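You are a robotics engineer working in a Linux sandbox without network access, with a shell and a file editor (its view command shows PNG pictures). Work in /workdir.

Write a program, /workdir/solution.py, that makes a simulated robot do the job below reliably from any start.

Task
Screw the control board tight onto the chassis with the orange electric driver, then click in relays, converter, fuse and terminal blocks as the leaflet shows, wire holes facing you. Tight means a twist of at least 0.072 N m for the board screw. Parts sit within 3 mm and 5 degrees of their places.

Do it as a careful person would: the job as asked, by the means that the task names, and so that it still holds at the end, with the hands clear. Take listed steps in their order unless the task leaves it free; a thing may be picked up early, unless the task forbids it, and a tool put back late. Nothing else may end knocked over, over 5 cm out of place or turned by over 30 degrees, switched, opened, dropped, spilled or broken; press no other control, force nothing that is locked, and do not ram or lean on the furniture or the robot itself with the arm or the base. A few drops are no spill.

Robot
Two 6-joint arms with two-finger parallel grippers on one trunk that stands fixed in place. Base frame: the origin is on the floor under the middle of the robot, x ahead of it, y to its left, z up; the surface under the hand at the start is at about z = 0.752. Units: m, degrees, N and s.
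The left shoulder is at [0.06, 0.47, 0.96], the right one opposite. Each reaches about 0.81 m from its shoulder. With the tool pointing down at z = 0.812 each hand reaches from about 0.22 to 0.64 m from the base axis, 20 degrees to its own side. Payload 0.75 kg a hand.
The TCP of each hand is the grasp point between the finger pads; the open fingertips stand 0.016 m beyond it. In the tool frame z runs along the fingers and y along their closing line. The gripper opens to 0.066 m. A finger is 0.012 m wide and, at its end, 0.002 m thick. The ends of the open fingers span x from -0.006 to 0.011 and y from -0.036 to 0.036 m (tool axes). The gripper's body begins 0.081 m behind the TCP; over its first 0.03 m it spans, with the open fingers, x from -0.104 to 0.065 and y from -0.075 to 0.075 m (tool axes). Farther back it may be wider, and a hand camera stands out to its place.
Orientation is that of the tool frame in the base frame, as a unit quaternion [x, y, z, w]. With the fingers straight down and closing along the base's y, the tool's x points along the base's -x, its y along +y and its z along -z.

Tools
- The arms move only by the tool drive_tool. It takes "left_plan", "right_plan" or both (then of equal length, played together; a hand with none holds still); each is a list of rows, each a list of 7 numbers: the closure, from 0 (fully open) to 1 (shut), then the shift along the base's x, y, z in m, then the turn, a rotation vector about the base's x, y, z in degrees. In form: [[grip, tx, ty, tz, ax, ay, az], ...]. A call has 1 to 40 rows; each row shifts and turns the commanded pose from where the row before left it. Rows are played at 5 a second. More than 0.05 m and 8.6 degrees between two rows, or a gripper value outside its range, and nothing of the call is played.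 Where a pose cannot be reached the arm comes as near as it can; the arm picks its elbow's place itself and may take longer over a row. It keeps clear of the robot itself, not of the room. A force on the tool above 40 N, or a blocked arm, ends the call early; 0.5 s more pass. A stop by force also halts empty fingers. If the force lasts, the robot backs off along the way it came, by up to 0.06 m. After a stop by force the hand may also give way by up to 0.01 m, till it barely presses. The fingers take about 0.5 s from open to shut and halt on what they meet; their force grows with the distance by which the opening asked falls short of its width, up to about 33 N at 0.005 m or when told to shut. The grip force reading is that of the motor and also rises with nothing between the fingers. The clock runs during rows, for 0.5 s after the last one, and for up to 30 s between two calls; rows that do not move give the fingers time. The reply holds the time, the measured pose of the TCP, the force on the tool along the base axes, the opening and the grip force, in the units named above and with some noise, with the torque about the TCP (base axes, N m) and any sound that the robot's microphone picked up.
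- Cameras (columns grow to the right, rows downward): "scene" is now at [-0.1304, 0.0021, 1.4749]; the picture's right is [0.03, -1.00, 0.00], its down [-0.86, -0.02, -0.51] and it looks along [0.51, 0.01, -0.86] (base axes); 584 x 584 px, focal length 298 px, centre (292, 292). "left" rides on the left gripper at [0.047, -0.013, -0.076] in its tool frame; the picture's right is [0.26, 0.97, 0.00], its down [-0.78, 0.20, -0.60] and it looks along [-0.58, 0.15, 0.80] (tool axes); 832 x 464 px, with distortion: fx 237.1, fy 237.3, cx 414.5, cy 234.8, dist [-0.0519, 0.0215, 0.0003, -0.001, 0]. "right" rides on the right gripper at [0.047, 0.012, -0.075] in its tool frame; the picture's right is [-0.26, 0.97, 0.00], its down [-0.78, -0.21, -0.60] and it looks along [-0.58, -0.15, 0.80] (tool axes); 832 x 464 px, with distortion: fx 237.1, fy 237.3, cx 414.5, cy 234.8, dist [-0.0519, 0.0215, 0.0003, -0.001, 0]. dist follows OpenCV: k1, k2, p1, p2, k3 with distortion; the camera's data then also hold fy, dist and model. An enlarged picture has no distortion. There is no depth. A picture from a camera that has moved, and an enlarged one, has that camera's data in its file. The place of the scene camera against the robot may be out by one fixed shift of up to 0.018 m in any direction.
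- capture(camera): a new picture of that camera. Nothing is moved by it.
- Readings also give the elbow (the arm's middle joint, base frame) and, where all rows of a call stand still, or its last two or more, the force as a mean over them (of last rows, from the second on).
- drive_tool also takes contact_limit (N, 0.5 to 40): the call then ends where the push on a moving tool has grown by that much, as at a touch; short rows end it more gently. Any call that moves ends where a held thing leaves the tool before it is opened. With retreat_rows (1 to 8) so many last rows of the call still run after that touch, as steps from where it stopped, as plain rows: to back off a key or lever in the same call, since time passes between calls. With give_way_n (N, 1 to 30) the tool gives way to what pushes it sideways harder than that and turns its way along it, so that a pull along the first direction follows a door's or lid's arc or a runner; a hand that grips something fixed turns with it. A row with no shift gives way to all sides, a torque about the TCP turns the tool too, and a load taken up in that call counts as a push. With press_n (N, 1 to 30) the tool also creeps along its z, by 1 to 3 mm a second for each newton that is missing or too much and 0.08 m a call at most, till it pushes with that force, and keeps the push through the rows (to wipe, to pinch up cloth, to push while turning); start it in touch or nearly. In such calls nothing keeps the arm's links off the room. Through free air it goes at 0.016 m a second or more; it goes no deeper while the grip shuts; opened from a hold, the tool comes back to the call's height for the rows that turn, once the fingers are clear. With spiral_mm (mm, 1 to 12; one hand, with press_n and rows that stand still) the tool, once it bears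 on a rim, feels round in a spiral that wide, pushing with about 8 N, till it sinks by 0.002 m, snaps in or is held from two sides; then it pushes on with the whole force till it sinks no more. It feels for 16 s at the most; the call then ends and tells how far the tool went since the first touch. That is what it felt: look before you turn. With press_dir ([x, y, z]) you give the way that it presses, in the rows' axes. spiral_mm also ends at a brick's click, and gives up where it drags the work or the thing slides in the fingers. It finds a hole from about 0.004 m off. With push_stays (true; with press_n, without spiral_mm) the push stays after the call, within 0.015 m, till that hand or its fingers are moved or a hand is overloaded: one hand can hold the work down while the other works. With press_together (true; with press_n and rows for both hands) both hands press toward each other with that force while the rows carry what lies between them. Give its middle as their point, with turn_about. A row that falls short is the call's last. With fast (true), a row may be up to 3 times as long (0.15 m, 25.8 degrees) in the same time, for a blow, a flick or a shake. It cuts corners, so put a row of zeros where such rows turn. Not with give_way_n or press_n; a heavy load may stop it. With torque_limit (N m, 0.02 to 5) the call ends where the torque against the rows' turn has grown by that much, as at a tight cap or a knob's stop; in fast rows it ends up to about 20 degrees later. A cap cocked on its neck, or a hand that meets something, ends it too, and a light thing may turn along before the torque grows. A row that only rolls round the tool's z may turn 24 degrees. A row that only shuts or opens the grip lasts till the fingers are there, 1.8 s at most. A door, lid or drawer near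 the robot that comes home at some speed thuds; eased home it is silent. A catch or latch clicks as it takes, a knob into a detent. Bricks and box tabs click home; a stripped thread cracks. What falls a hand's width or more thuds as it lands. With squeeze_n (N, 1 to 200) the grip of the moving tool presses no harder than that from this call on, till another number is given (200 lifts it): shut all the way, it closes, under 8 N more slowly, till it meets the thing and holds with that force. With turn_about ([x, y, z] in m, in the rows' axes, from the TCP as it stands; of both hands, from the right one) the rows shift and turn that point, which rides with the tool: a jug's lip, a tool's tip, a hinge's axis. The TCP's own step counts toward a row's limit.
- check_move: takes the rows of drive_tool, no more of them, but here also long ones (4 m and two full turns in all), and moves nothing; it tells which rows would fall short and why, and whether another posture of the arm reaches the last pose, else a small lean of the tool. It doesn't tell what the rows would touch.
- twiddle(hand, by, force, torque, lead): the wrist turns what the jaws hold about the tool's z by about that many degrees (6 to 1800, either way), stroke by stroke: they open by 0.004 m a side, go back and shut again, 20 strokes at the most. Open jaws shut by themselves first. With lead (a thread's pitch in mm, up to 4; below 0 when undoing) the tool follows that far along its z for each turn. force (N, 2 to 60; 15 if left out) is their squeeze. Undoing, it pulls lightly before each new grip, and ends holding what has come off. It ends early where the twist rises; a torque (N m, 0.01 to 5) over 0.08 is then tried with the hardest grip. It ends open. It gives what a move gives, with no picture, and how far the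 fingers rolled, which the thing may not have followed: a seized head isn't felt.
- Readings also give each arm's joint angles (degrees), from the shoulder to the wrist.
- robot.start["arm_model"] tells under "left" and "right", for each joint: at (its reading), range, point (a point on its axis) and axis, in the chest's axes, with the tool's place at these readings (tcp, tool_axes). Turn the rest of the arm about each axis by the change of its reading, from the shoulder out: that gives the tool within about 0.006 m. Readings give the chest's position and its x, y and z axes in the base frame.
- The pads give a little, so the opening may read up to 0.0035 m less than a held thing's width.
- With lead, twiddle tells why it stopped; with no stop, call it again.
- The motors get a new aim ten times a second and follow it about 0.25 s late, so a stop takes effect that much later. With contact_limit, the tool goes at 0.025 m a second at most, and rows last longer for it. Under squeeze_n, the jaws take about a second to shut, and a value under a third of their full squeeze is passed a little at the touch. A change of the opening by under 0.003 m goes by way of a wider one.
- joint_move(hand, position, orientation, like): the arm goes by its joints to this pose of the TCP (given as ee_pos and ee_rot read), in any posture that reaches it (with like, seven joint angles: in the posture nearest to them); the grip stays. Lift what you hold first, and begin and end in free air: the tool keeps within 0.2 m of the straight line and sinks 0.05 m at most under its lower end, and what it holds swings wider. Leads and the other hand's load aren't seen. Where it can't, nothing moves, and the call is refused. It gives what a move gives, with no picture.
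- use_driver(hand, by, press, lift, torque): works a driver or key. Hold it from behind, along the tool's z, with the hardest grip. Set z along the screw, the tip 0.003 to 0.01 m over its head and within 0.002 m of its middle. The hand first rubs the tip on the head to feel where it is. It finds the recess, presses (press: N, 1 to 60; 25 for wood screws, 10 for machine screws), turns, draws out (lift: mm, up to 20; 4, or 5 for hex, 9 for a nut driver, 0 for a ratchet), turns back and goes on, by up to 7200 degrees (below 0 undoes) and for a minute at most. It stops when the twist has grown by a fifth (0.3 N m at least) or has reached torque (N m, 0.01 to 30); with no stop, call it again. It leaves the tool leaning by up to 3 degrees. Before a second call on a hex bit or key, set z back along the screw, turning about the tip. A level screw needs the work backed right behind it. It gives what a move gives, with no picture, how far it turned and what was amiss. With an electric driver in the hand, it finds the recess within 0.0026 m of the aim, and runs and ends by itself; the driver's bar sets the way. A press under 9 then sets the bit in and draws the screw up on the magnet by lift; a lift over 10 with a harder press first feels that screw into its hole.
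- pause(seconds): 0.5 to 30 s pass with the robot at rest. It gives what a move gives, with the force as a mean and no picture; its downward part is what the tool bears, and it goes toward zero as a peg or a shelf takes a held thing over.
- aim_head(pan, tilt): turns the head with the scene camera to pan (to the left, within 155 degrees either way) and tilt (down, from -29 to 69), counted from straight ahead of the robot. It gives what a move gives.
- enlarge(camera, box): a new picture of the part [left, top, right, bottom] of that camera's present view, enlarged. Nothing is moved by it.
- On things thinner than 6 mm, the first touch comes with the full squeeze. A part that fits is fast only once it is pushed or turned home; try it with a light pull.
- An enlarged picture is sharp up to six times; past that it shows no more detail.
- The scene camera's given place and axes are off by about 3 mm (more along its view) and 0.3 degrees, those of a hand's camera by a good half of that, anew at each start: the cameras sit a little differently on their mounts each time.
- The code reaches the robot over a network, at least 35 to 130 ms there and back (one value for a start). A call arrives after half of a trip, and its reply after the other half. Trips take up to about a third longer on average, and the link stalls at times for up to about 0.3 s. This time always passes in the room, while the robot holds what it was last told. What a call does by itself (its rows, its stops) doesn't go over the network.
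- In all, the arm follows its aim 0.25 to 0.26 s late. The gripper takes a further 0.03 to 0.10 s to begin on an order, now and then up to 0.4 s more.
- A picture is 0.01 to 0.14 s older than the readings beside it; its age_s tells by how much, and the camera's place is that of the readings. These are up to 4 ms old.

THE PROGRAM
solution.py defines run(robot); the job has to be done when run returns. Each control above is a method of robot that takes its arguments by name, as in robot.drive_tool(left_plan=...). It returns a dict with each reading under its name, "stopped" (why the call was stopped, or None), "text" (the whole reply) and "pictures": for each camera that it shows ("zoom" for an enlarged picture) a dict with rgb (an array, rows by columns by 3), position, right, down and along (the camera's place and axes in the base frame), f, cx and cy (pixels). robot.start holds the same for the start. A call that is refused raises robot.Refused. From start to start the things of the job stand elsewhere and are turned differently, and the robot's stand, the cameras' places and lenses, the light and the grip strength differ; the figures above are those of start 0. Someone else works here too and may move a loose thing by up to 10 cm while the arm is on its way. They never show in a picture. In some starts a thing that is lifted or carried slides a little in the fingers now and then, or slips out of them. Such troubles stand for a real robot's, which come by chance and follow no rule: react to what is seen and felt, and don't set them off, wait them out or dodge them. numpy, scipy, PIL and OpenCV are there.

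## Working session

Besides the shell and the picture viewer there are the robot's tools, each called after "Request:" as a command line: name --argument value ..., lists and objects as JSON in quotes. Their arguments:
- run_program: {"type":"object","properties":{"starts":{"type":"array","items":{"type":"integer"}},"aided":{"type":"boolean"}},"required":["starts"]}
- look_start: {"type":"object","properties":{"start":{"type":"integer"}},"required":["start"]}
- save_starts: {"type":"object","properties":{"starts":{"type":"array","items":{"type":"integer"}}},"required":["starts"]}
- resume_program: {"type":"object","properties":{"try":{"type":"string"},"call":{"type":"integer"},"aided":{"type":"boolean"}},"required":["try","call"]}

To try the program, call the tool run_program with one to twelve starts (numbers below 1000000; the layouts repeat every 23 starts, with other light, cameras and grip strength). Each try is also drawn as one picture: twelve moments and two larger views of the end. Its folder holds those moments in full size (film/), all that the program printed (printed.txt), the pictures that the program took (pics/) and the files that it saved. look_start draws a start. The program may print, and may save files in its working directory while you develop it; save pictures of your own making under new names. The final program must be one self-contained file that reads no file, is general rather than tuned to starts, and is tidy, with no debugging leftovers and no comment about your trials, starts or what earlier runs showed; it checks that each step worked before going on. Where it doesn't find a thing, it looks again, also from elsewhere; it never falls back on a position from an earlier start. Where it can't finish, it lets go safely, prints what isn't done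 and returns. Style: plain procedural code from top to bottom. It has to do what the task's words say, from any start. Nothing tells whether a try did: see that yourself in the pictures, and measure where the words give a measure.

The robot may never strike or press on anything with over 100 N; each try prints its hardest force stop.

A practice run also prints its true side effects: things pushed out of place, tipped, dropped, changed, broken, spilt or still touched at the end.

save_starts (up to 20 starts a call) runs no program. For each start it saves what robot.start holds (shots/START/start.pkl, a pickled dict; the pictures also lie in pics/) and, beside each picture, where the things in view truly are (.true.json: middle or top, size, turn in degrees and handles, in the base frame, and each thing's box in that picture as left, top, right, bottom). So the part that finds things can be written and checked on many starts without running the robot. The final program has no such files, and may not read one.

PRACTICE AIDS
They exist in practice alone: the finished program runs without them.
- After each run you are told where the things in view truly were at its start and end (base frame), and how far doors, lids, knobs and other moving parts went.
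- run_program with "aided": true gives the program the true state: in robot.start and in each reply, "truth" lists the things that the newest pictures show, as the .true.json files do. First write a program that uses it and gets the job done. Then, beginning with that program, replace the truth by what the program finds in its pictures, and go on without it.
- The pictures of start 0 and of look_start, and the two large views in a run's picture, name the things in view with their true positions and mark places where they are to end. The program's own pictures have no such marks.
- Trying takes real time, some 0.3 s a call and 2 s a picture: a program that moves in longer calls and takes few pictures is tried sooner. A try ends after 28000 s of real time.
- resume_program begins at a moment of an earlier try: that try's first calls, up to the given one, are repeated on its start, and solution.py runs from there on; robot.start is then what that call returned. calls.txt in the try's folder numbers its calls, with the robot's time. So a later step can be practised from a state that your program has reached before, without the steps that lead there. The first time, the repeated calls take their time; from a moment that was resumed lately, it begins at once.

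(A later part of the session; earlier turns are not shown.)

```bash
cd /workdir && cat src/f_move.py src/z_run.py dev/hooks.py dev/x.py build.sh
```

```text
# ------------------------------------------------------------------ moving

class Trouble(Exception):
    """A step didn't work."""


def lag(arm, q, way):
    """How far the soft joints come to rest from their aim after turning that way (-1 to 1)."""
    load = gravity_levers(arm, q)
    sag = load * [0, 1.25, 0.9, 0.3, 0.3, 0] + arm["bias"][0]
    friction = [0.14, 0.2, 0.1, 0.1, 0.1, 0.12] + np.abs(load) * [0, 0.55, 0, 0, 0, 0] + arm["bias"][1]
    return sag - friction * way


def learn_lag(arm, wanted, way):
    miss = np.clip(arm["q"] - wanted, -1, 1) * np.abs(way)
    arm["bias"] = np.clip(arm["bias"] + [0.2 * miss, -0.15 * miss * way], [[-1], [-0.1]], [[1], [0.6]])


def play(job, arm, aims, grips=None, **options):
    """Send joint aims to the arm as rows of drive_tool."""
    grips = [arm["grip"]] * len(aims) if grips is None else grips
    for first in range(0, len(aims), 40):
        rows = []
        for aim, grip in zip(aims[first:first + 40], grips[first:]):
            step = twist_between(chain(arm, arm["aim"])[0], chain(arm, aim)[0]).round(9)
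            rows.append([float(grip), *step[:3].tolist(), *np.degrees(step[3:]).tolist()])
            arm["aim"], arm["grip"] = np.array(aim), grip
        reply = take_readings(job, job["robot"].drive_tool(**{arm["name"] + "_plan": rows}, **options))
        if reply["stopped"] or "press_n" in options:
            arm["aim"], arm["in step"] = arm["q"] - lag(arm, arm["q"], 0), False
            break
    return reply


def paced(arm, aims, speed):
    """Rows that lead smoothly from the first of these aims through the others; speed is in m/s."""
    fine = [aims[0]]
    for a, b in zip(aims, aims[1:]):
        fine.extend(np.linspace(a, b, int(np.abs(b - a).max() / 3) + 2)[1:])
    frames = [chain(arm, q)[0] for q in fine]
    steps = np.array([twist_between(a, b) for a, b in zip(frames, frames[1:])])
    effort = np.max([norm(steps[:, :3]), 0.3 * norm(steps[:, 3:]), 0.02 * speed * np.abs(np.diff(fine, axis=0)).max(1)], 0)
    clock = np.r_[0, np.cumsum(effort + 1e-9)]
    count = int(clock[-1] / (0.2 * speed)) + 1
    pace = np.r_[0.5, np.ones(count - 1), 0.5] if clock[-1] > 0.02 else np.ones(count)
    times = np.cumsum(pace) / pace.sum() * clock[-1]
    return list(np.array([np.interp(times, clock, column) for column in np.transpose(fine)]).T)


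def get_in_step(job, arm):
    """Tell the arm to be where it is, so that its aim is known exactly."""
    aim = np.clip(arm["q"] - lag(arm, arm["q"], 0), JOINT_LOW, JOINT_HIGH)
    tool = chain(arm, aim)[0]
    try:
        take_readings(job, job["robot"].joint_move(
            hand=arm["name"], position=tool[:3, 3].tolist(), like=np.insert(aim * arm["signs"], 2, 0).tolist(),
            orientation=Rotation.from_matrix(tool[:3, :3]).as_quat().tolist()))
        arm["aim"], arm["in step"] = aim, True
    except job["robot"].Refused as refusal:
        print("The", arm["name"], "arm goes on from its reading:", refusal)


def line_joints(arm, q, goal, spare=0):
    """Postures along the straight way to the goal frame, or None."""
    start, route = hand_frame(arm, q), [q]
    twist = twist_between(start, goal)
    count = int(max(norm(twist[:3]) / 0.012, norm(twist[3:]) / 0.05)) + 1
    for share in np.arange(1, count + 1) / count:
        q = joints_for(arm, nudged(start, twist * share), q, spare)
        if q is None or np.abs(q - route[-1]).max() > 25:
            return None
        route.append(q)
    return route


def glide(job, arm, goal, speed=0.05, learn=True, **options):
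    """Move the hand along a straight line."""
    route = line_joints(arm, arm["q"], goal)
    if route is None:
        raise Trouble("the " + arm["name"] + " hand doesn't reach")
    ways = np.tanh(np.diff(route, axis=0) / 0.05)
    aims = [q - lag(arm, q, way) for q, way in zip(route, [ways[0], *ways])]
    rows = paced(arm, [arm["aim"], aims[0]], 0.15) + paced(arm, aims, speed)
    reply = play(job, arm, rows + rows[-1:], **options)
    if learn and arm["in step"]:
        learn_lag(arm, route[-1], ways[-1])
    note("glide miss", twist_between(goal, hand_frame(arm)) / spread(1, 1), arm["force"])  # DEV
    return reply


def set_opening(job, arm, width, **options):
    return play(job, arm, [arm["aim"]], [float(np.clip(1 - width / 0.066, 0, 1))], **options)


def skin(solids, step):
    """Points all over the solids."""
    points = [np.zeros((0, 3))]
    for centre, half in solids:
        grid = np.stack(np.meshgrid(*(np.linspace(-1, 1, int(2 * h / step) + 2) for h in half)), -1).reshape(-1, 3)
        points.append(carry(centre, grid[np.abs(grid).max(1) == 1] * half))
    return np.vstack(points)


def distances(points, obstacles):
    """From each of the packed solids to each point; below zero inside."""
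    centres, halves = obstacles
    beyond = np.abs((points - centres[:, None, :3, 3]) @ centres[:, :3, :3]) - halves[:, None]
    return norm(np.maximum(beyond, 0)) + np.minimum(beyond.max(-1), 0)


def gap(points, obstacles):
    """The least distance between points and packed solids, up to 4 cm."""
    middle = points.mean(0, keepdims=True)
    near = distances(middle, obstacles)[:, 0] < norm(points - middle).max() + 0.04
    return distances(points, (obstacles[0][near], obstacles[1][near])).min(initial=0.04)


def hand_shape(arm, opening, load=()):
    """Groups of points in the tool frame, each with the room that it needs beyond the fingers'."""
    fingers = finger_outline(opening, mm(0, 4, 9, 15, 22, 30, 40, 52, 70))
    fingers = np.concatenate([fingers, (fingers[:, ::2] + fingers[:, 1::2]) / 2], 1).reshape(-1, 3)
    shape = [(fingers, 0), (skin(gripper_solids(arm), 0.035), 4 * MM)]
    return shape + [(skin(load, 0.025), 0)] if load else shape


def present_shape(arm):
    return hand_shape(arm, arm["opening"], placed(arm["load"]["model"]["solids"], arm["hold"]) if arm["load"] else ())


def clearance(arm, q, shape, obstacles):
    hand, joints = hand_frame(arm, q), chain(arm, q)[2]
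    forearm = gap(np.linspace(joints[2], joints[3], 10), (obstacles[0], obstacles[1] + 0.05))
    return min(forearm, *(gap(carry(hand, points), obstacles) - room for points, room in shape))


def obstacles_for(job, arm=None, but=()):
    """The things on the bench, packed; for an arm, the other arm and its load as well."""
    solids = solids_of(standing(job, but))
    if arm:
        other = other_arm(job, arm)
        solids += arm_solids(other) + ([] if any(other["load"] is thing for thing in but) else load_solids(other))
    return packed(solids)


def raised(arm, q, height, fold=0):
    """The posture with the hand about that much higher and, by fold degrees of the elbow, nearer."""
    angle = np.degrees(height / max(norm(chain(arm, q)[2][3, :2] - arm["shoulder"][:2]), 0.3))
    fold = np.clip(135 - q[2], 0, fold)
    wrist = (angle - fold / 2) * np.cos(np.radians(q[3]))
    return np.clip(q + [0, -angle - fold / 2, fold, 0, wrist, 0], JOINT_LOW, JOINT_HIGH)


def route_room(arm, route, shape, obstacles, enough):
    """By how much a route keeps more room than it should; gives up below enough."""
    postures = np.array(route[:1] + paced(arm, route, 0.1))
    points = np.array([chain(arm, q)[0][:3, 3] for q in postures])
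    gone = np.r_[0, np.cumsum(norm(np.diff(points, axis=0)))]
    first, last = (clearance(arm, q, shape, obstacles) for q in (route[0], route[-1]))
    wanted = np.minimum(0.022, np.minimum(first + 0.12 * gone, last + 0.12 * (gone[-1] - gone)) - 3 * MM)
    room = 1.0
    for i in np.argsort(np.arange(len(postures)) * 0.618 % 1):
        room = min(room, clearance(arm, postures[i], shape, obstacles) - wanted[i])
        if room < enough:
            break
    return room


def find_route(job, arm, goal):
    shape, obstacles, start = present_shape(arm), obstacles_for(job, arm), arm["q"]
    heights = [hand_frame(arm, q)[2, 3] for q in (start, goal)]
    best, best_room = None, -0.008
    for extra, fold in [(None, 0), (0.01, 0), (0.04, 0), (0.08, 0), (0.03, 40), (0.14, 0), (0.08, 70), (0.22, 0),
                        (0.2, 50), (0.3, 20)]:
        route = [start, goal] if extra is None else [
            start, *(raised(arm, q, max(heights) + extra - z, fold) for q, z in zip((start, goal), heights)), goal]
        room = route_room(arm, route, shape, obstacles, best_room)
        if room > best_room:
            best, best_room = route, room
        if room > 0:
            break
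    return best


def travel(job, arm, goal, speed=0.2):
    """Move through free air to a posture; the other arm makes way if it has to."""
    if not arm["in step"]:
        get_in_step(job, arm)
    other = other_arm(job, arm)
    crowded = clearance(arm, goal, present_shape(arm), packed(arm_solids(other))) < 0.025 and not other["load"]
    route = None if crowded else find_route(job, arm, goal)
    if route is None and not other["load"] and not is_parked(other) and goal is not arm["park"]:
        park(job, other)
        route = find_route(job, arm, goal)
    if route is None:
        raise Trouble("there is no free way for the " + arm["name"] + " arm")
    way = np.tanh((route[-1] - route[-2]) / 0.05)
    aims = [arm["aim"]] + [q - lag(arm, q, 0) for q in route[1:-1]] + [goal - lag(arm, goal, way)]
    rows = paced(arm, aims, speed)
    if play(job, arm, rows + rows[-1:])["stopped"]:
        raise Trouble("the " + arm["name"] + " arm was stopped on its way")


def is_parked(arm):
    return np.abs(arm["q"] - arm["park"]).max() < 5


def park(job, arm):
    if not is_parked(arm):
        travel(job, arm, arm["park"])


def pointing(arm, point, tilt=0, spin=0):
    """A tool frame at the point: fingers down, tilted away from the shoulder, camera on the shoulder's side."""
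    out = point - arm["shoulder"]
    return pose(point, turn(Z, np.degrees(np.arctan2(out[1], out[0])) + spin) @ turn(Y, 180 - tilt))


def viewpoint(job, arm, point, reach, slopes, spins=(0, 25, -25, 50, -50), avoid=()):
    """A posture in which the camera sees the point between the open fingers, looking down by one of the slopes."""
    shape, obstacles = present_shape(arm), obstacles_for(job, arm)
    eye = arm["mount"][:3, 3]
    for slope in slopes:
        for spin in spins:
            for distance in (reach, 1.3 * reach):
                frame = pointing(arm, point, 66 - slope, spin) @ pose(-eye - unit(Z * 0.03 - eye) * distance)
                q = joints_for(arm, frame, spare=1)
                if q is not None and clearance(arm, q, shape, obstacles) > 0.028:
                    if not avoid or clearance(arm, q, shape, packed(avoid)) > 0.028:
                        return q
    return None


# ------------------------------------------------------------------ the job

def new_job(robot):
    start = robot.start
    job = {"robot": robot, "arms": [new_arm("left", 1, start), new_arm("right", -1, start)], "gains": 1.0}
    take_readings(job, start)
    for arm in job["arms"]:
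        shot = start["pictures"][arm["name"]]
        arm["view"] = as_picture(shot, given_frame(shot))
        arm["mount"] = arm["given mount"] = inverse(chain(arm, arm["q"])[0]) @ given_frame(shot)
        arm["aim"] = arm["q"] - lag(arm, arm["q"], 0)
        arm["park"] = joints_for(arm, pointing(arm, arm["shoulder"] + [0.2, 0.14 * arm["side"], 0.13], 10))
    lowest = min(hand_frame(arm)[2, 3] for arm in job["arms"])
    unseen = {"solids": [solid(0 * Z, (3, 3, min(lowest - 0.05, 0.98)))]}
    job["things"] = [{"kind": "bench", "frame": np.eye(4), "model": unseen}]
    return job

import pickle, time, sys, os, glob
np.set_printoptions(precision=2, suppress=True, linewidth=220)
DEV = {'n': 0, 'k': 0, 'sk': True}
def note(*a):
    print('[%d]' % DEV['n'], *['%.3g' % x if isinstance(x, (float, np.floating)) else x for x in a])
def draw(pic, model, frame, im=None, sc=1, blockers=()):
    if im is None: im = cv2.resize(np.clip(pic['rgb'][:, :, ::-1], 0, 255).astype(np.uint8), None, fx=sc, fy=sc, interpolation=cv2.INTER_CUBIC)
    keep, found, n, w = match_edges(pic, model, frame, 3, blockers)
    uv = project(pic, carry(frame, model['edges'][keep, AT]))
    for a, b, c in zip(uv, found, w):
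        ok = c > 0.3 and norm(a - b) < 1.3
        cv2.circle(im, tuple((((a + .5) * sc - .5) * 8).round().astype(int).tolist()), 7, (255, 0, 255) if ok else (0, 0, 255), -1, cv2.LINE_AA, 3)
    return im
def sketch(job, pic, model, frame, blockers=()):
    if DEV['sk']:
        DEV['k'] += 1
        cv2.imwrite('sk_%04d_%03d.jpg' % (DEV['n'], DEV['k']), draw(pic, model, frame, blockers=blockers), [cv2.IMWRITE_JPEG_QUALITY, 85])
class Rec:
    def __init__(s, robot):
        s.robot = robot; s.start = robot.start; s.Refused = robot.Refused; s.r = robot.start; s.f = open('log2.pkl', 'wb'); s.truth = list(robot.start.get('truth', []))
    def __getattr__(s, name):
        def call(**k):
            t = time.time(); r = getattr(s.robot, name)(**k); DEV['n'] += 1
            if 'left_ee_pos' in r: s.r = r
            if r.get('truth'): s.truth = r['truth']
            pickle.dump((DEV['n'], name, k, {a: b for a, b in r.items() if a != 'pictures'}, time.time() - t), s.f); s.f.flush()
            extra = {a: b for a, b in r.items() if not a.startswith(('left', 'right', 'chest', 'head')) and 'times;' not in a and a not in ('t', 'text', 'pictures', 'truth', 'taken') and b is not None}
            if extra: print('   #', DEV['n'], name, extra)
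            return r
        return call
def save(job, tag):
    pickle.dump(({k: v for k, v in job.items() if k != 'robot'}, DEV['n']), open('job_%04d_%s.pkl' % (DEV['n'], tag.replace(' ', '_')), 'wb'))
    note('saved', tag, 't=%.0f' % job['robot'].r['t'], 'cpu=%.0f' % time.process_time())
def load(robot, pattern):
    job, DEV['n'] = pickle.load(open(sorted(glob.glob('/workdir/runs/' + pattern))[-1], 'rb'))
    job['robot'] = robot
    for t in job['things']:
        if t['kind'] in MODELS: t['model'] = MODELS[t['kind']]
    return job
def begin(robot):
    sys.stdout = open('out.txt', 'w', buffering=1)
    return Rec(robot)
def truth(robot, name, near=None, fresh=None):
    if fresh: robot.capture(camera=fresh)
    L = [t for t in robot.truth if name in t['name']] or [t for t in robot.start['truth'] if name in t['name']]
    if near is not None: L.sort(key=lambda t: norm(np.array(t['centre'])[:2] - near[:2]))
    return L[0] if L else None

PAD = mm(3.4, 0, 11)
def grip_frame(point, spin, pitch):
    return pose(point, turn(Z, spin) @ turn(Y, 180 - pitch)) @ pose(-PAD)
def thing_of(job, kind, i=0): return [t for t in job['things'] if t['kind'] == kind][i]
def settle(job, arm, goal, tol=1.0, tries=4):
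    for _ in range(tries):
        glide(job, arm, goal)
        miss = twist_between(goal, hand_frame(arm))[:3] / MM
        if norm(miss * [1, 1, 0.6]) < tol: break
def pick(job, arm, thing, grip, width, lift=0.04, size=0.03, sig=None, **k):
    g = thing['frame'] @ grip; hover = shifted(g, unit(Z - g[:3, 2]) * 0.055)
    travel(job, arm, joints_for(arm, hover)); sight(job, arm)
    mid = carry(thing['frame'], grip[:3, 3])
    pics = [hand_picture(job, arm, around(mid, size)), scene_picture(job, around(mid, size))]
    bl = blockers_for(job, [thing])
    r = search(pics, thing['model'], thing['frame'], spread((1.5, 1.5, 0.5), (0.3, 0.3, 1.5)) if sig is None else sig, bl)
    note('thing', r['hits'], r['share'], twist_between(thing['frame'], r['frame']) / spread(1, 1)); thing['frame'] = r['frame']
    for p in pics: sketch(job, p, thing['model'], r['frame'], bl)
    set_opening(job, arm, width + 0.014)
    settle(job, arm, thing['frame'] @ grip, 1.2)
    r = set_opening(job, arm, 0, **k); note('opening', arm['opening'] * 1000, r[arm['name'] + '_finger_force'], twist_between(thing['frame'] @ grip, hand_frame(arm)) / spread(1, 1))
    arm['load'], arm['hold'] = thing, inverse(hand_frame(arm)) @ thing['frame']
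    arm['hold'][1, 3] = inverse(grip)[1, 3]
    glide(job, arm, shifted(thing['frame'] @ grip, Z * lift))
def measure(job, arm, size=0.03, watch=False, sig=None, at=(0, 0, 0), own=True):
    thing = arm['load']; o = other_arm(job, arm)
    mid = carry(hand_frame(arm) @ arm['hold'], at)
    pics = [pin_down(job, scene_picture(job, around(mid, size)), mid)]
    if watch: pics.append(pin_down(job, hand_picture(job, o, around(mid, size), 1100), mid))
    if own: pics.append(hand_picture(job, arm, around(mid, size)))
    f = hand_frame(arm) @ arm['hold']; bl = blockers_for(job, [thing])
    r = search(pics, thing['model'], f, spread(1, 2) if sig is None else sig, bl, carry(hand_frame(arm), PAD))
    hold = inverse(hand_frame(arm)) @ r['frame']
    note('load', r['hits'], r['share'], 'in hand', twist_between(arm['hold'], hold, PAD) / spread(1, 1), 'origin', (r['frame'] - f)[:3, 3] * 1000)
    for p in pics: sketch(job, p, thing['model'], r['frame'], bl)
    arm['hold'] = hold
    return r['frame']
def push(job, arm, goal, force, point, still=2, speed=0.02, **k):
    q = joints_for(arm, goal, arm['q'])
    give = (jacobian(arm, q, point)[:3].T @ force) / JOINT_STIFFNESS
    way = np.tanh((joints_for(arm, shifted(goal, unit(force) * 2 * MM), q) - arm['q']) / 0.05)
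    a0 = arm['q'] - lag(arm, arm['q'], way); a1 = q - lag(arm, q, way)
    rows = paced(arm, [arm['aim'], a0], 0.15) + paced(arm, [a0, a1], speed) + paced(arm, [a1, a1 + give], 0.04)
    r = play(job, arm, rows + rows[-1:] * still, **k)
    note('push', force, twist_between(goal, hand_frame(arm), point) / spread(1, 1), arm['force'])
    return r
#!/bin/bash
# build.sh <dev script>: development build
cd /workdir && cat src/[a-z]_*.py dev/hooks.py "$@" > solution.py && python3 -c "import ast;ast.parse(open('solution.py').read())" && python3 -c "exec(open('solution.py').read())"
```

```bash
cd /workdir && cat src/g_find.py; cat dev/tfind.py
```

```text
# ------------------------------------------------------------------ finding things

def new_thing(kind, frame=None, model=None):
    return {"kind": kind, "frame": frame, "model": model or MODELS[kind], "seat": None, "marks": np.zeros(2)}


def things_of(job, kind):
    return [thing for thing in job["things"] if thing["kind"] == kind]


def middle_of(thing):
    return carry(thing["frame"], thing["model"]["middle"])


def bench_tiles(view):
    """Rows of boxes that cover the bench in the scene camera's view."""
    whole = len(view["free"])
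    pixels = np.clip(project(view, [[0.2, 0.72, MAT], [0.2, -0.72, MAT], [0.95, 0, MAT + 0.28]]), 0, whole)
    side = round(whole * view["f"] / 1400)
    counts = np.minimum(np.ceil(np.ptp(pixels, axis=0) / side), whole // side).astype(int)
    left, top = np.clip((pixels.min(0) + pixels.max(0) - counts * side) // 2, 0, whole - counts * side).astype(int)
    return [[[x, y, x + side, y + side] for x in range(left, left + counts[0] * side, side)]
            for y in range(top, top + counts[1] * side, side)]


def bench_picture(job):
    """The whole bench, put together from enlarged pictures that are evened out by a wide one."""
    wide = job["robot"].capture(camera="scene")["pictures"]["scene"]["rgb"]
    shots = [[job["robot"].enlarge(camera="scene", box=box)["pictures"]["zoom"] for box in row] for row in job["tiles"]]
    rgb = np.vstack([np.hstack([shot["rgb"] * np.float32(wide[y0:y1, x0:x1].mean((0, 1)) / shot["rgb"].mean((0, 1)))
                                for shot, (x0, y0, x1, y1) in zip(*row)]) for row in zip(shots, job["tiles"])])
    if job["gains"] is None:
        job["gains"] = mat_gains(rgb)
    return as_picture(dict(shots[0][0], rgb=rgb), job["scene"]["frame"], job["gains"])


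def cut_out(picture, points, most):
    """The part of a picture round the points, reduced to so many pixels a side at most."""
    whole = np.array(picture["free"].shape[::-1])
    pixels = project(picture, points)
    low = np.clip(pixels.min(0) - 16, 0, whole - 32).astype(int)
    high = np.clip(pixels.max(0) + 16, low + 32, whole).astype(int)
    step = int((high - low).max() // most) + 1
    size = np.maximum((high - low) // step, 1)
    part = slice(low[1], low[1] + size[1] * step), slice(low[0], low[0] + size[0] * step)
    return {"frame": picture["frame"], "f": picture["f"] / step, "centre": (picture["centre"] + 0.5 - low) / step - 0.5,
            **{key: cv2.resize(picture[key][part], size, interpolation=cv2.INTER_AREA) for key in ("rgb", "free")}}


def looks(tones, colour):
    """Where no other colour fits much better than this one."""
    best = np.min([colour_distance(tones, other) for other in COLOURS if other != "metal"], 0)
    return colour_distance(tones, colour) < np.minimum(1.3 * best + 0.05, 0.6)


def bench_grid(step, height):
    x, y = np.meshgrid(np.arange(0.2, 1.0, step), np.arange(-0.74, 0.74, step), indexing="ij")
    return np.stack([x, y, np.full_like(x, height)], -1)


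def unexplained(job, picture):
    """Where the picture shows none of the known things, but for trays and for changes on the chassis."""
    mask = picture["free"].copy()
    for thing in standing(job):
        if thing["kind"] in ("chassis", "board", "board rest", "screw plate"):
            paint(mask, picture, np.vstack([corners(box) for box in solids_of([thing])]), 0)
    if "changed" in picture:
        mask |= picture["changed"] & picture["free"]
    for thing in standing(job):
        if thing["kind"] in ("driver", "holder", "leaflet", "screw", *PARTS):
            for box in solids_of([thing]):
                paint(mask, picture, around(corners(box), 2.5 * MM), 0)
    return mask


def patches(rgb, colour, size):
    """Where a picture has this colour; bare metal is told by standing out at this size (pixels)."""
    if colour != "metal":
        return looks(tone(rgb), colour)
    backdrop = cv2.medianBlur(np.clip(rgb[..., 0], 0, 255).astype(np.uint8), min(int(size * 0.7), 60) * 2 + 3)
    return (rgb[..., 0] > 1.15 * backdrop + 9) & (norm(tone(rgb)[..., 1:]) < 0.28)


def likely_spots(job, picture, model):
    """Places on the bench where the picture has a patch of the model's colour and size, the clearest first."""
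    cells = 12
    grid = bench_grid(model["size"] / cells, MAT + model["rests"][0][1] * MM)
    pixels = project(picture, grid)
    bench = sample(job["bench"], (grid[..., 1::-1] - grid[0, 0, 1::-1]) / (4 * MM))
    patch = patches(sample(picture["rgb"], pixels), model["colour"], cells)
    patch = np.float32(patch & (sample(unexplained(job, picture), pixels) > 250)) * bench
    near, far = (cv2.GaussianBlur(patch, (0, 0), cells * k, borderType=cv2.BORDER_CONSTANT) for k in (0.36, 1))
    response = near - far * (model["size"] < 0.05)
    peaks = (response == cv2.dilate(response, np.ones((7, 7)))) & (response > 0.025)
    return grid[peaks][np.argsort(-response[peaks])]


def resting_place(job, picture, spot, height):
    """Where the ray to the spot first comes to this height over the mat or something flat on it."""
    pixel, best = project(picture, spot), None
    for centre, half in solids_of(standing(job)):
        point = on_level(picture, pixel, centre[2, 3] + half[2] + height)
        flat = centre[2, 2] > 0.99 and half[:2].min() > 0.019
        if flat and np.all(np.abs(carry(inverse(centre), point))[:2] < half[:2]):
            best = point if best is None or point[2] > best[2] else best
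    return spot if best is None else best


def filling(picture, model, frame, blockers):
    """How much more of a small thing's outline is filled with its colour than of a band round it."""
    pixel_size = carry(inverse(picture["frame"]), frame[:3, 3])[2] / picture["f"]
    if "patches" not in picture:
        picture["patches"] = patches(picture["rgb"], model["colour"], model["size"] / pixel_size)
    inside, band = np.zeros((2, *picture["free"].shape), np.uint8)
    for box in placed(model["solids"], frame):
        paint(inside, picture, corners(box), 1)
        paint(band, picture, corners((box[0], box[1] + 5 * MM)), 1)
    for box in placed(model["solids"], frame):
        paint(band, picture, corners((box[0], box[1] + 1.5 * MM)), 0)
    shares = []
    for mask in (inside, band):
        rows, columns = np.nonzero(mask & picture["free"])
        some = np.c_[columns, rows][::len(rows) // 300 + 1]
        eye = picture["frame"][:3, 3]
        some = some[~hidden(eye, eye + rays(picture, some) * (norm(frame[:3, 3] - eye) - model["size"]), blockers)]
        shares.append(picture["patches"][some[:, 1], some[:, 0]].sum() / max(len(some), 1))
    return shares[0] - 2 * shares[1]


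def rough_frames(job, picture, model, spot, blockers):
    """The few ways of lying near the spot that suit the picture best."""
    size = model["size"]
    blur = max(1.2, round(size / 14 * picture["f"] / carry(inverse(picture["frame"]), spot)[2], 1))
    steps = sorted(range(-6, 7), key=abs)
    offsets = np.array([pose((x * size / 14, y * size / 14, 0)) for x in steps for y in steps])
    starts = []
    for rotation, height, period in model["rests"]:
        level = on_level(picture, project(picture, spot), MAT + height * MM)
        middle = resting_place(job, picture, spot, height * MM) if size < 0.05 else level
        ranked = []
        for yaw in range(0, period, 12):
            frames = offsets @ upright(middle, wrap(yaw, period)) @ pose(rotation=rotation) @ pose(-model["middle"])
            scores = rank_frames(picture, model, frames, blur, blockers)
            ranked.append((scores.max(), frames[scores.argmax()]))
        starts += sorted(ranked, key=lambda entry: -entry[0])[:period // 90 + 2]
    least = max(0.1, 0.6 * max(score for score, _ in starts))
    return [fit([picture], model, frame, spread((size * 100, size * 100, 0.05), (0.3, 0.3, 10)),
                (round(2 * blur) + 1, 4, 3), blockers, carry(frame, model["middle"]))["frame"]
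            for score, frame in starts if score > least]


def match_near(job, pictures, model, spot, blockers):
    """The best fit of the model near the spot in the first picture, however it lies; the others are witnesses."""
    small = model["size"] < 0.05
    room = around(spot, norm(model["edges"][:, AT] - model["middle"]).max() + 0.5 * model["size"])
    views = [cut_out(picture, room, 260 if small else 900) for picture in pictures]
    raised_up = model["colour"] in ("steel", "board", "orange") and not small
    sigma = spread(5, (1.5, 1.5, 8)) if raised_up else spread((2, 2, 0.05), (0.2, 0.2, 8))
    best = {"merit": 0}
    for frame in rough_frames(job, cut_out(pictures[0], room, 110 if small else 260), model, spot, blockers):
        fits = []
        for view in views:
            start = fits[0]["frame"] if fits else frame
            found = fit([view], model, start, sigma, (6, 4, 3) if small else (10, 7, 5, 4, 3), blockers,
                        carry(start, model["middle"]))
            extra = filling(view, model, found["frame"], blockers) if small else 0.35
            fits.append(dict(found, merit=found["hits"] / (found["shown"] + 6) + extra))
        found = dict(fits[0], merit=np.average([each["merit"] for each in fits],
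                                               weights=[min(each["shown"], 20) + 1 for each in fits]))
        best = max(best, found, key=lambda each: each["merit"])
    return best


def read_marks(job, picture, thing):
    """Tell a part's top by its print or screws, and a terminal block's front by its wire holes; turn its frame to
    suit. thing["marks"] sums up how clearly the front and the top have been seen."""
    (centre, half), = solids_of([thing])
    eye, blockers = picture["frame"][:3, 3], blockers_for(job, [thing])
    grid = np.stack(np.meshgrid(*[np.linspace(-0.7, 0.7, 15)] * 2), -1).reshape(-1, 2)
    for i, (axis, marked) in enumerate(((0, -1), (2, 1))):
        side = np.sign((eye - centre[:3, 3]) @ centre[:3, axis])
        points = carry(centre, np.insert(grid, axis, side, 1) * half)
        facing = unit(eye - points.mean(0)) @ centre[:3, axis] * side
        pixels = project(picture, points)
        shown = (sample(picture["free"], pixels) > 250) & ~hidden(eye, points, blockers)
        if facing > 0.25 and shown.mean() > 0.7:
            shades = tone(sample(picture["rgb"], pixels[shown]))[:, 0]
            plane = np.c_[grid[shown], np.ones(shown.sum())]
            busy = np.ptp(np.percentile(shades - plane @ np.linalg.lstsq(plane, shades, rcond=None)[0], [4, 96]))
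            note("marks", thing["kind"], axis, side, facing, busy)  # DEV
            thing["marks"][i] += side * marked * np.clip((busy - 0.3) / 0.15, -1, 1) * min(2 * facing, 1)
    for mark, axis in zip(thing["marks"], (Z, X)):
        if mark < 0:
            thing["frame"] = nudged(thing["frame"], np.r_[0 * Z, thing["frame"][:3, :3] @ axis * np.pi], centre[:3, 3])
    thing["marks"] = np.abs(thing["marks"])


def find_kind(job, picture, kind, most):
    """The frames of up to so many things of this kind that the picture shows and that aren't known yet."""
    model, blockers, fits, chosen = MODELS[kind], blockers_for(job), [], []
    known = [point for other, point in job["phantoms"] if other == kind]
    known += [middle_of(thing) for thing in standing(job) if thing["model"].get("colour") == model["colour"]]
    for spot in likely_spots(job, picture, model)[:18 if model["size"] < 0.05 else 5]:
        fits.append(match_near(job, [picture], model, spot, blockers))
        note("  try", kind, spot, fits[-1].get("hits"), fits[-1].get("share"), fits[-1]["merit"])  # DEV
        chosen, taken = [], list(known)
        for found in sorted((found for found in fits if found["merit"] > 0.85), key=lambda found: -found["merit"]):
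            middle = carry(found["frame"], model["middle"])
            if len(chosen) < most and all(norm(middle - point) > 0.55 * model["size"] for point in taken):
                chosen.append(found)
                taken.append(middle)
        if len(chosen) == most and chosen[-1]["merit"] > 1.2:
            break
    for found in chosen:  # DEV
        note("found", kind, carry(found["frame"], model["middle"]) * 1000, yaw_of(found["frame"]), lean_of(found["frame"]), found["hits"], found["share"], found["merit"])  # DEV
    return [found["frame"] for found in chosen]


def find_missing(job, picture):
    """Look in the picture for each thing whose place isn't known."""
    for kind in MODELS:
        missing = [thing for thing in things_of(job, kind) if thing["frame"] is None]
        for thing, frame in zip(missing, find_kind(job, picture, kind, len(missing)) if missing else ()):
            thing["frame"], thing["marks"] = frame, np.zeros(2)
            if kind in PARTS:
                read_marks(job, picture, thing)
            elif kind == "chassis":
                level_scene(job, picture, thing)


def level_scene(job, picture, chassis):
    """The chassis lies level on the mat: that tells how the scene camera truly sits."""
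    level = upright([*chassis["frame"][:2, 3], MAT + 12 * MM], wrap(yaw_of(chassis["frame"]), 180))
    seen = chassis["frame"] @ upright(0 * Z, 180 * round((yaw_of(level) - yaw_of(chassis["frame"])) / 180))
    picture["frame"] = job["scene"]["frame"] = level @ inverse(seen) @ picture["frame"]
    chassis["frame"] = level


def map_mat(job, picture):
    """Note where the mat is bare and how far it reaches, in cells of 4 mm."""
    tones = tone(sample(picture["rgb"], project(picture, bench_grid(4 * MM, MAT))))
    job["bare"] = np.uint8(colour_distance(tones, "mat") < 0.17)
    wide = cv2.morphologyEx(job["bare"], cv2.MORPH_OPEN, np.ones((13, 13)))
    job["bench"] = cv2.fillConvexPoly(np.zeros_like(wide), cv2.convexHull(cv2.findNonZero(wide)), 1)
exec(open('/workdir/dev/env.py').read())
import io,contextlib
NAMES={'white converter':'converter','red fuse carrier':'fuse','board screw':'screw','control board':'board','control chassis':'chassis','electric cross screwdriver':'driver'}
def fresh(p):
    job={'arms':[],'phantoms':[],'scene':dict(p),'things':[new_thing('bench',np.eye(4),{'solids':[solid(0*Z,(3,3,MAT))]})]}
    job['things']+=[new_thing(k) for k in MODELS for _ in range(4 if k=='screw' else 2 if k.endswith(' relay') else 1)]
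    return job
ims=[]
for f in sys.argv[1:]:
    d=pickle.load(open(f,'rb'));g=mat_gains(d['big']['rgb']);p=as_picture(d['big'],given_frame(d['big']),g)
    T=list({(t['name'],tuple(t['centre'])):t for t in d['truth']+d['truth0']}.values())
    job=fresh(p);t0=time.time();o=io.StringIO()
    with contextlib.redirect_stdout(o): map_mat(job,p);find_missing(job,p)
    open('/tmp/find_%s.txt'%f.split('/')[-2],'w').write(o.getvalue())
    out=[];E=[]
    for t in job['things'][1:]:
        if t['frame'] is None: out.append('MISSING '+t['kind']);continue
        c=[x for x in T if NAMES.get(x['name'],x['name'])==t['kind']]
        if not c: continue
        m=middle_of(t) if t['kind']!='screw' else carry(t['frame'],mm(0,0,10));x=min(c,key=lambda x:norm(x['centre']-m));E.append(((m-x['centre'])*1000,t,x))
    off=np.median([e[0] for e in E],0)*[1,1,0]
    for e,t,x in E:
        e=e-off;dy=0 if t['kind']=='screw' else wrap(yaw_of(t['frame'])-x['yaw']-90,360 if 'block' in t['kind'] or t['kind']=='board' else 180)
        if t['model']['size']>.05: e[2]=0
        if norm(e)>4 or abs(dy)>3 or abs(lean_of(t['frame'])-x['tilt'])>4 or (t['kind'] in PARTS and (t['marks'][1]<.5 or 'block' in t['kind'] and t['marks'][0]<.5)): out.append('%s %s yaw %.0f lean %.0f/%d %s'%(t['kind'],e.round(1),dy,lean_of(t['frame']),x['tilt'],t['marks']))
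    print(f.split('/')[-2],'%.1fs'%(time.time()-t0),off.round(1),*out,sep=' | ')
    im=None
    for t in job['things'][1:]:
        if t['frame'] is not None: im=draw(p,t['model'],t['frame'],im,1,blockers_for(job,[t]))
    cv2.imwrite('/workdir/view/find_%s.jpg'%f.split('/')[-2],im)
    for t in things_of(job,'screw'):
        if t['frame'] is not None:
            v=cut_out(p,around(middle_of(t),.008),500);ims.append(cv2.resize(draw(v,t['model'],t['frame'],None,4),(190,190)));cv2.putText(ims[-1],'%s %d'%(f.split('/')[-2][9:],lean_of(t['frame'])),(2,14),0,.5,(0,255,255))
show('screws_'+sys.argv[1].split('/')[-2],ims,8)
```

```bash
cd /workdir && cat dev/env.py dev/merits.sh; cat dev/e7.py dev/e8.py dev/e13.py; ls runs | tr '\n' ' '
```

```text
import glob,sys
sys.path.insert(0,'/workdir/dev')
for f in sorted(glob.glob('/workdir/src/[a-z]_*.py'))+['/workdir/dev/hooks.py']: exec(compile(open(f).read(),f,'exec'))
DEV['sk']=False
def bgr(p): return np.clip(p['rgb'][:,:,::-1],0,255).astype(np.uint8)
def show(name,ims,cols=1,sc=1):
    ims=[cv2.resize(i,None,fx=sc,fy=sc,interpolation=cv2.INTER_CUBIC if sc>1 else cv2.INTER_AREA) for i in ims]
    H=max(i.shape[0] for i in ims);W=max(i.shape[1] for i in ims)
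    ims=[cv2.copyMakeBorder(i,0,H-i.shape[0],0,W-i.shape[1],0) for i in ims]
    while len(ims)%cols: ims.append(ims[0]*0)
    cv2.imwrite('/workdir/view/'+name+'.jpg',np.vstack([np.hstack(ims[i:i+cols]) for i in range(0,len(ims),cols)]),[cv2.IMWRITE_JPEG_QUALITY,88])
def pk(p): return pickle.load(open(sorted(glob.glob('/workdir/runs/'+p))[-1],'rb'))
def log(run):
    f=open(sorted(glob.glob('/workdir/runs/'+run+'/log2.pkl'))[-1],'rb');L=[]
    while True:
        try: L.append(pickle.load(f))
        except EOFError: return L
def adjust(make,P,pics,frame,sig=spread(0.3,0.05),reaches=(10,8,6,5,4,3,3),free=None,prior=0.05,blockers=()):
    """fit the numbers P of a model make(**P); each picture may shift by sig"""
    ks=free or list(P);P=dict(P);F0=frame if isinstance(frame,list) else [frame]*len(pics);T=list(F0)
    for reach in reaches:
        M=make(**P);D=[]
        for k in ks:
            e=make(**dict(P,**{k:P[k]+1e-4}))['edges'];D.append((e[:,AT]-M['edges'][:,AT])/1e-4 if len(e)==len(M['edges']) else 0*M['edges'][:,AT])
        D=np.stack(D,-1);H=np.eye(len(ks))*prior;g=np.zeros(len(ks));sh=[]
        for i,pic in enumerate(pics):
            r=fit([pic],M,T[i],sig,(reach,),blockers,prior=F0[i]);T[i]=F=r['frame'];sh.append(r['share'])
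            keep,found,n,w=match_edges(pic,M,F,reach,blockers)
            if not len(keep): continue
            pts=carry(F,M['edges'][keep,AT]);loc=carry(inverse(pic['frame']),pts)
            pull=(np.c_[n,-(n*loc[:,:2]).sum(1)/loc[:,2]]*pic['f']/loc[:,2:])@pic['frame'][:3,:3].T
            A=np.c_[pull,np.cross(pts-F0[i][:3,3],pull)];B=np.einsum('ni,nik->nk',pull@F[:3,:3],D[keep]);m=((found-project(pic,pts))*n).sum(1)
            w=w/(1+(m/(reach/2.5))**2)**2
            U=np.linalg.inv(A.T@(A*w[:,None])+np.diag(sig**-2.));W=B.T@(A*w[:,None])
            H+=B.T@(B*w[:,None])-W@U@W.T;g+=B.T@(w*m)-W@U@(A.T@(w*m)-twist_between(F0[i],F)/sig**2)
        for k,d in zip(ks,np.linalg.solve(H,g)): P[k]+=d
    print({k:round(float(P[k]),2) for k in ks},np.array(sh))
    return P,T
def cast(pic,uv,point,normal):
    e=pic['frame'][:3,3];w=rays(pic,uv);return e+w*(((point-e)@normal)/(w@normal))[...,None]
import json
def fromfile(f,frame,g):
    p=json.load(open(f[:-4]+'.json'));p['rgb']=cv2.imread(f)[:,:,::-1];return as_picture(p,given_frame(p) if frame is None else frame,g)
def rectify(p,F,z,xr,yr,s=8):
    xs=np.arange(xr[1],xr[0],-1/s);ys=np.arange(yr[1],yr[0],-1/s);A,B=np.meshgrid(xs,ys,indexing='ij')
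    im=np.clip(255*(np.clip(sample(p['rgb'],project(p,carry(F,np.stack([A,B,A*0+z],-1)*MM))),0,255)/255)**.6,0,255).astype(np.uint8)[:,:,::-1].copy()
    for x in range(int(np.ceil(xr[0]/10))*10,xr[1],10): v=int((xr[1]-x)*s);im[v:v+1,::5]=(255,0,255);cv2.putText(im,str(x),(0,v),0,.4,(0,255,255))
    for y in range(int(np.ceil(yr[0]/10))*10,yr[1],10): u=int((yr[1]-y)*s);im[::5,u:u+1]=(255,0,255);cv2.putText(im,str(y),(u,10),0,.4,(0,255,255))
    return im
for k in chassis holder driver leaflet board "relay tray" "terminal tray" "screw plate" "blue" yellow converter fuse green grey orange "screw \["; do echo $k $(grep -h "found $k" /tmp/find_*.txt | awk '{print $NF}' | sort -n | head -7) "| rejected" $(grep -h "try $k" /tmp/find_*.txt | awk '$NF<=0.85{print $NF}' | sort -rn | head -4); done

def run(robot):
    robot=begin(robot);job=new_job(robot);L,R=job['arms']
    for a in job['arms']: park(job,a)
    robot.aim_head(pan=0,tilt=50)
    shot=robot.capture(camera='scene')['pictures']['scene'];job['gains']=mat_gains(shot['rgb']);job['scene']=as_picture(shot,given_frame(shot),job['gains'])
    c=np.array(truth(robot,'chassis')['centre']);c[2]=0.752
    pics=[scene_picture(job,around(c+Y*d,0.14)) for d in (-0.06,0.06)]
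    r=search(pics,MODELS['chassis'],pose(c),spread(6,0.4));note(r['hits'],r['share'],twist_between(pose(c),r['frame'])/spread(1,1))
    fix=pose(c)@inverse(r['frame']);job['scene']['frame']=fix@job['scene']['frame']
    t=truth(robot,'control board');b=np.array(t['centre']);b[2]=0.7616
    pic=scene_picture(job,around(b,0.14));r=search([pic],MODELS['board'],upright(b,t['yaw']+90),spread(2,1));note(r['hits'],r['share'],r['frame'][:3,3]*1000,lean_of(r['frame']))
    sketch(job,pic,MODELS['board'],r['frame'])
    d=np.array(truth(robot,'electric')['centre'])
    job['things']=[{'kind':'bench','frame':np.eye(4),'model':{'solids':[solid(0*Z,(3,3,0.74))]}},{'kind':'chassis','frame':pose(c),'model':MODELS['chassis']},{'kind':'board','frame':r['frame'],'model':MODELS['board']},
       {'kind':'holder','frame':pose(d*[1,1,0]+Z*.74),'model':{'solids':[solid(mm(0,-43,0),mm(70,190,85)),solid(mm(0,-86,0),mm(34,34,200))]}},
       {'kind':'driver','frame':pose(d*[1,1,0]+Z*.74),'model':{'solids':[solid(mm(0,0,85),mm(44,44,142))]}},
       {'kind':'leaflet','frame':pose(c+[0.34,0.04,0]),'model':{'solids':[solid(0*Z,(0.19,0.44,0.26))]}}]
    names={'blue relay':'blue relay','yellow relay':'yellow relay','white converter':'converter','red fuse carrier':'fuse'}
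    for t in robot.start['truth']:
        k=names.get(t['name'],t['name'])
        if k in PARTS:
            f=upright([*t['centre'][:2],t['foot_top_z'][0]],t['yaw']+90);pic=scene_picture(job,around(f[:3,3],0.05))
            r=search([pic],MODELS[k],f,spread((2,2,0.01),(0.01,0.01,3)));note(k,r['hits'],r['share'],twist_between(f,r['frame'])/spread(1,1))
            job['things'].append({'kind':k,'frame':r['frame'],'model':MODELS[k]})
    for a in (L,R):
        P=[]
        for slope,spin,reach in ((60,0,0.26),(45,45,0.22),(45,-45,0.22),(75,0,0.2)):
            q=viewpoint(job,a,c+Y*0.03*a['side'],reach,[slope,slope-15],[spin]);note(q)
            if q is None: continue
            travel(job,a,q)
            if not P: learn_mount(a,[dict(a['view'],whole=a['view']['free']*0),hand_picture(job,a),hand_picture(job,a,carry(hand_frame(a),around(Z*0.005,0.05)))])
            P.append(sight(job,a)[0])
        note(a['error'][:3]*1000,np.degrees(a['error'][3:16]))
        if a is L:
            for slope,spin in ((35,0),(30,45),(35,-45),(66,40)):
                q=viewpoint(job,a,b+Z*.02,0.17,[slope,slope+10],[spin]);note(q)
                if q is None: continue
                travel(job,a,q);sight(job,a);P.append(hand_picture(job,a,around(b+Z*.015,0.03),1400));P.append(hand_picture(job,a,around(b,0.075),1400))
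            pickle.dump(P,open('boardviews.pkl','wb'))
            park(job,a)
    save(job,'calibrated')
    P=[]
    for target,size,views in ((truth(robot,'board screw',np.array([0.33,-0.24]))['centre'],0.012,((25,0,0.15),(60,0,0.15))),(truth(robot,'green term')['centre'],0.025,((30,40,0.16),(35,-70,0.16))),(d-Z*.02,0.1,((15,0,0.2),(25,-45,0.2),(20,35,0.22))),(c+mm(18,-100,15),0.02,((25,0,0.16),))):
        for slope,spin,reach in views:
            q=viewpoint(job,R,np.array(target),reach,[slope,slope+10,slope+20],[spin,spin/2]);note(q)
            if q is None: continue
            travel(job,R,q);sight(job,R);P.append(hand_picture(job,R,around(target,size),1400))
    P.append(scene_picture(job,around(d+mm(0,-40,-40),0.13)))
    pickle.dump(P,open('closeups.pkl','wb'))
    park(job,R);save(job,'end')

def run(robot):
    robot=begin(robot);job=load(robot,'012*/job*end.pkl');L,R=job['arms']
    d=thing_of(job,'driver');d['frame']=pose([0.5755,-0.338,0.746])
    c=thing_of(job,'chassis')['frame'];board=thing_of(job,'board');seat=c@pose(mm(0,0,20.1))
    for spin in (0,-90):
        for pitch in range(0,60,5):
            g=grip_frame(mm(-2,0,19),spin,pitch);q=[joints_for(L,f@g,spare=1) for f in (board['frame'],seat,shifted(seat,Z*.03))]
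            if all(x is not None for x in q): note(spin,pitch,q[0],q[1]);break
    pick(job,L,board,g,0.03,0.045,0.1)
    sight(job,L);measure(job,L,0.14);save(job,'lifted')
    travel(job,L,joints_for(L,shifted(seat,Z*.03)@inverse(L['hold'])),0.12)
    travel(job,R,viewpoint(job,R,carry(seat,mm(0,-90,0)),0.2,(35,45)));sight(job,R);sight(job,L)
    glide(job,L,shifted(seat,Z*.014)@inverse(L['hold']))
    measure(job,L,0.14,True);save(job,'over')
    settle(job,L,shifted(seat,Z*.012)@inverse(L['hold']))
    push(job,L,seat@inverse(L['hold']),-Z*2,seat[:3,3])
    f=measure(job,L,0.14,True);note('seat',twist_between(seat,f)/spread(1,1))
    set_opening(job,L,0.045);L['load']=None;board['frame']=f
    glide(job,L,shifted(hand_frame(L),Z*.05));set_opening(job,L,0.066);park(job,L)
    pics=[scene_picture(job,around(seat[:3,3],0.14)),hand_picture(job,R,around(seat[:3,3],0.1))]
    r=search(pics,board['model'],seat,spread(1.5,1));note('seat',r['share'],twist_between(seat,r['frame'])/spread(1,1),truth(robot,'control board'))
    board['frame']=r['frame'];save(job,'board')

def run(robot):
    robot=begin(robot);job=load(robot,'015*/job_0180*.pkl');L,R=job['arms']
    h=carry(thing_of(job,'chassis')['frame'],mm(63,-100,19.6))
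    top=h+Z*.0085;seat=upright(top,35);z=top[2]-0.003
    for i in range(30):
        r=push(job,R,shifted(seat,Z*(z-top[2]))@inverse(R['hold']),-Z*(3 if i==0 else 7),top,0)
        f=hand_frame(R)@R['hold'];z=f[2,3]-0.0003;tq=r['right_ft_torque'];note('DRV',twist_between(seat,f)/spread(1,1),tq,r['t'])
        if tq[2]>0.15: break
    glide(job,R,shifted(hand_frame(R),Z*.03),learn=False);robot.capture(camera='scene');note(truth(robot,'shaft')['now'])
    d=R['load'];home=d['frame']
    travel(job,R,joints_for(R,shifted(home,Z*.09)@inverse(R['hold'])),0.12)
    glide(job,R,shifted(home,Z*.07)@inverse(R['hold']));sight(job,R)
    measure(job,R,0.13,at=mm(0,0,100))
    settle(job,R,shifted(home,Z*.068)@inverse(R['hold']))
    glide(job,R,shifted(home,Z*.04)@inverse(R['hold']),learn=False)
    glide(job,R,shifted(home,Z*.0)@inverse(R['hold']),learn=False)
    set_opening(job,R,0.066);R['load']=None
    glide(job,R,shifted(hand_frame(R),-hand_frame(R)[:3,2]*.06));save(job,'back')
    board=thing_of(job,'board')
    pics=[scene_picture(job,around(board['frame'][:3,3],0.14)),hand_picture(job,L,around(board['frame'][:3,3],0.1))]
    r=search(pics,board['model'],board['frame'],spread(1,.5));board['frame']=r['frame']
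    p=min([t for t in job['things'] if t['kind']=='blue relay'],key=lambda t:-t['frame'][1,3])
    seat=board['frame']@pose(mm(48.3,56.3,2))
    best=None
    for pitch in range(30,60,5):
        for spin in (0,90,180,270):
            for flip in (0,180):
                g=grip_frame(mm(0,0,24),spin,pitch);s=seat@upright(0*Z,flip);q=[joints_for(L,f@g,spare=1) for f in (p['frame'],s,shifted(s,Z*.04))]
                if best is None and all(x is not None for x in q): best=g,s;note(spin,pitch,flip,q[0],q[1])
    g,seat=best;rim=shifted(seat,Z*.008)
    pick(job,L,p,g,0.028,0.05,0.03)
    measure(job,L,0.03,at=mm(0,0,17))
    travel(job,L,joints_for(L,shifted(rim,Z*.03)@inverse(L['hold'])))
    travel(job,R,viewpoint(job,R,rim[:3,3],0.2,(30,40,22)));sight(job,R)
    glide(job,L,shifted(rim,Z*.008)@inverse(L['hold']));sight(job,L)
    measure(job,L,0.03,True,at=mm(0,0,12));job['seat']=seat;save(job,'over')
    for off in ((0,0),(1,0),(0,1),(-1.6,0),(0,-1.6),(2.4,0),(0,2.4),(2,2)):
        o=mm(*off,0)
        glide(job,L,shifted(rim,o+Z*.008)@inverse(L['hold']),learn=False)
        glide(job,L,shifted(rim,o+Z*.003)@inverse(L['hold']),learn=False)
        a=twist_between(rim,hand_frame(L)@L['hold'])/spread(1,1)
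        if off==(2,2): break
        push(job,L,shifted(rim,o-Z*.002)@inverse(L['hold']),-Z*1.5,rim[:3,3])
        note('OFF',off,a[:3],twist_between(rim,hand_frame(L)@L['hold'])/spread(1,1),L['force'])
    r=play(job,L,[L['aim']]*20,press_n=14,press_dir=[0,0,-1],spiral_mm=4);note('SP',r['t'],r['text'][:400].replace('\n','|'),L['force'])
    f=measure(job,L,0.03,True,at=mm(0,0,12));note('SEAT',twist_between(seat,f)/spread(1,1))
    hand_picture(job,R,around(carry(board['frame'],mm(48.3,19,8)),0.02),1400)
003_start0 004_start0 005_start0 005_start4 006_start0 006_start18 007_start0 007_start18 008_start0 009_start0 010_start1 010_start11 010_start12 010_start17 010_start2 010_start23 010_start44 010_start6 011_start0 011_start3 012_start0 013_start0 014_start0 015_start0 016_start0 017_start0 018_start0 
```

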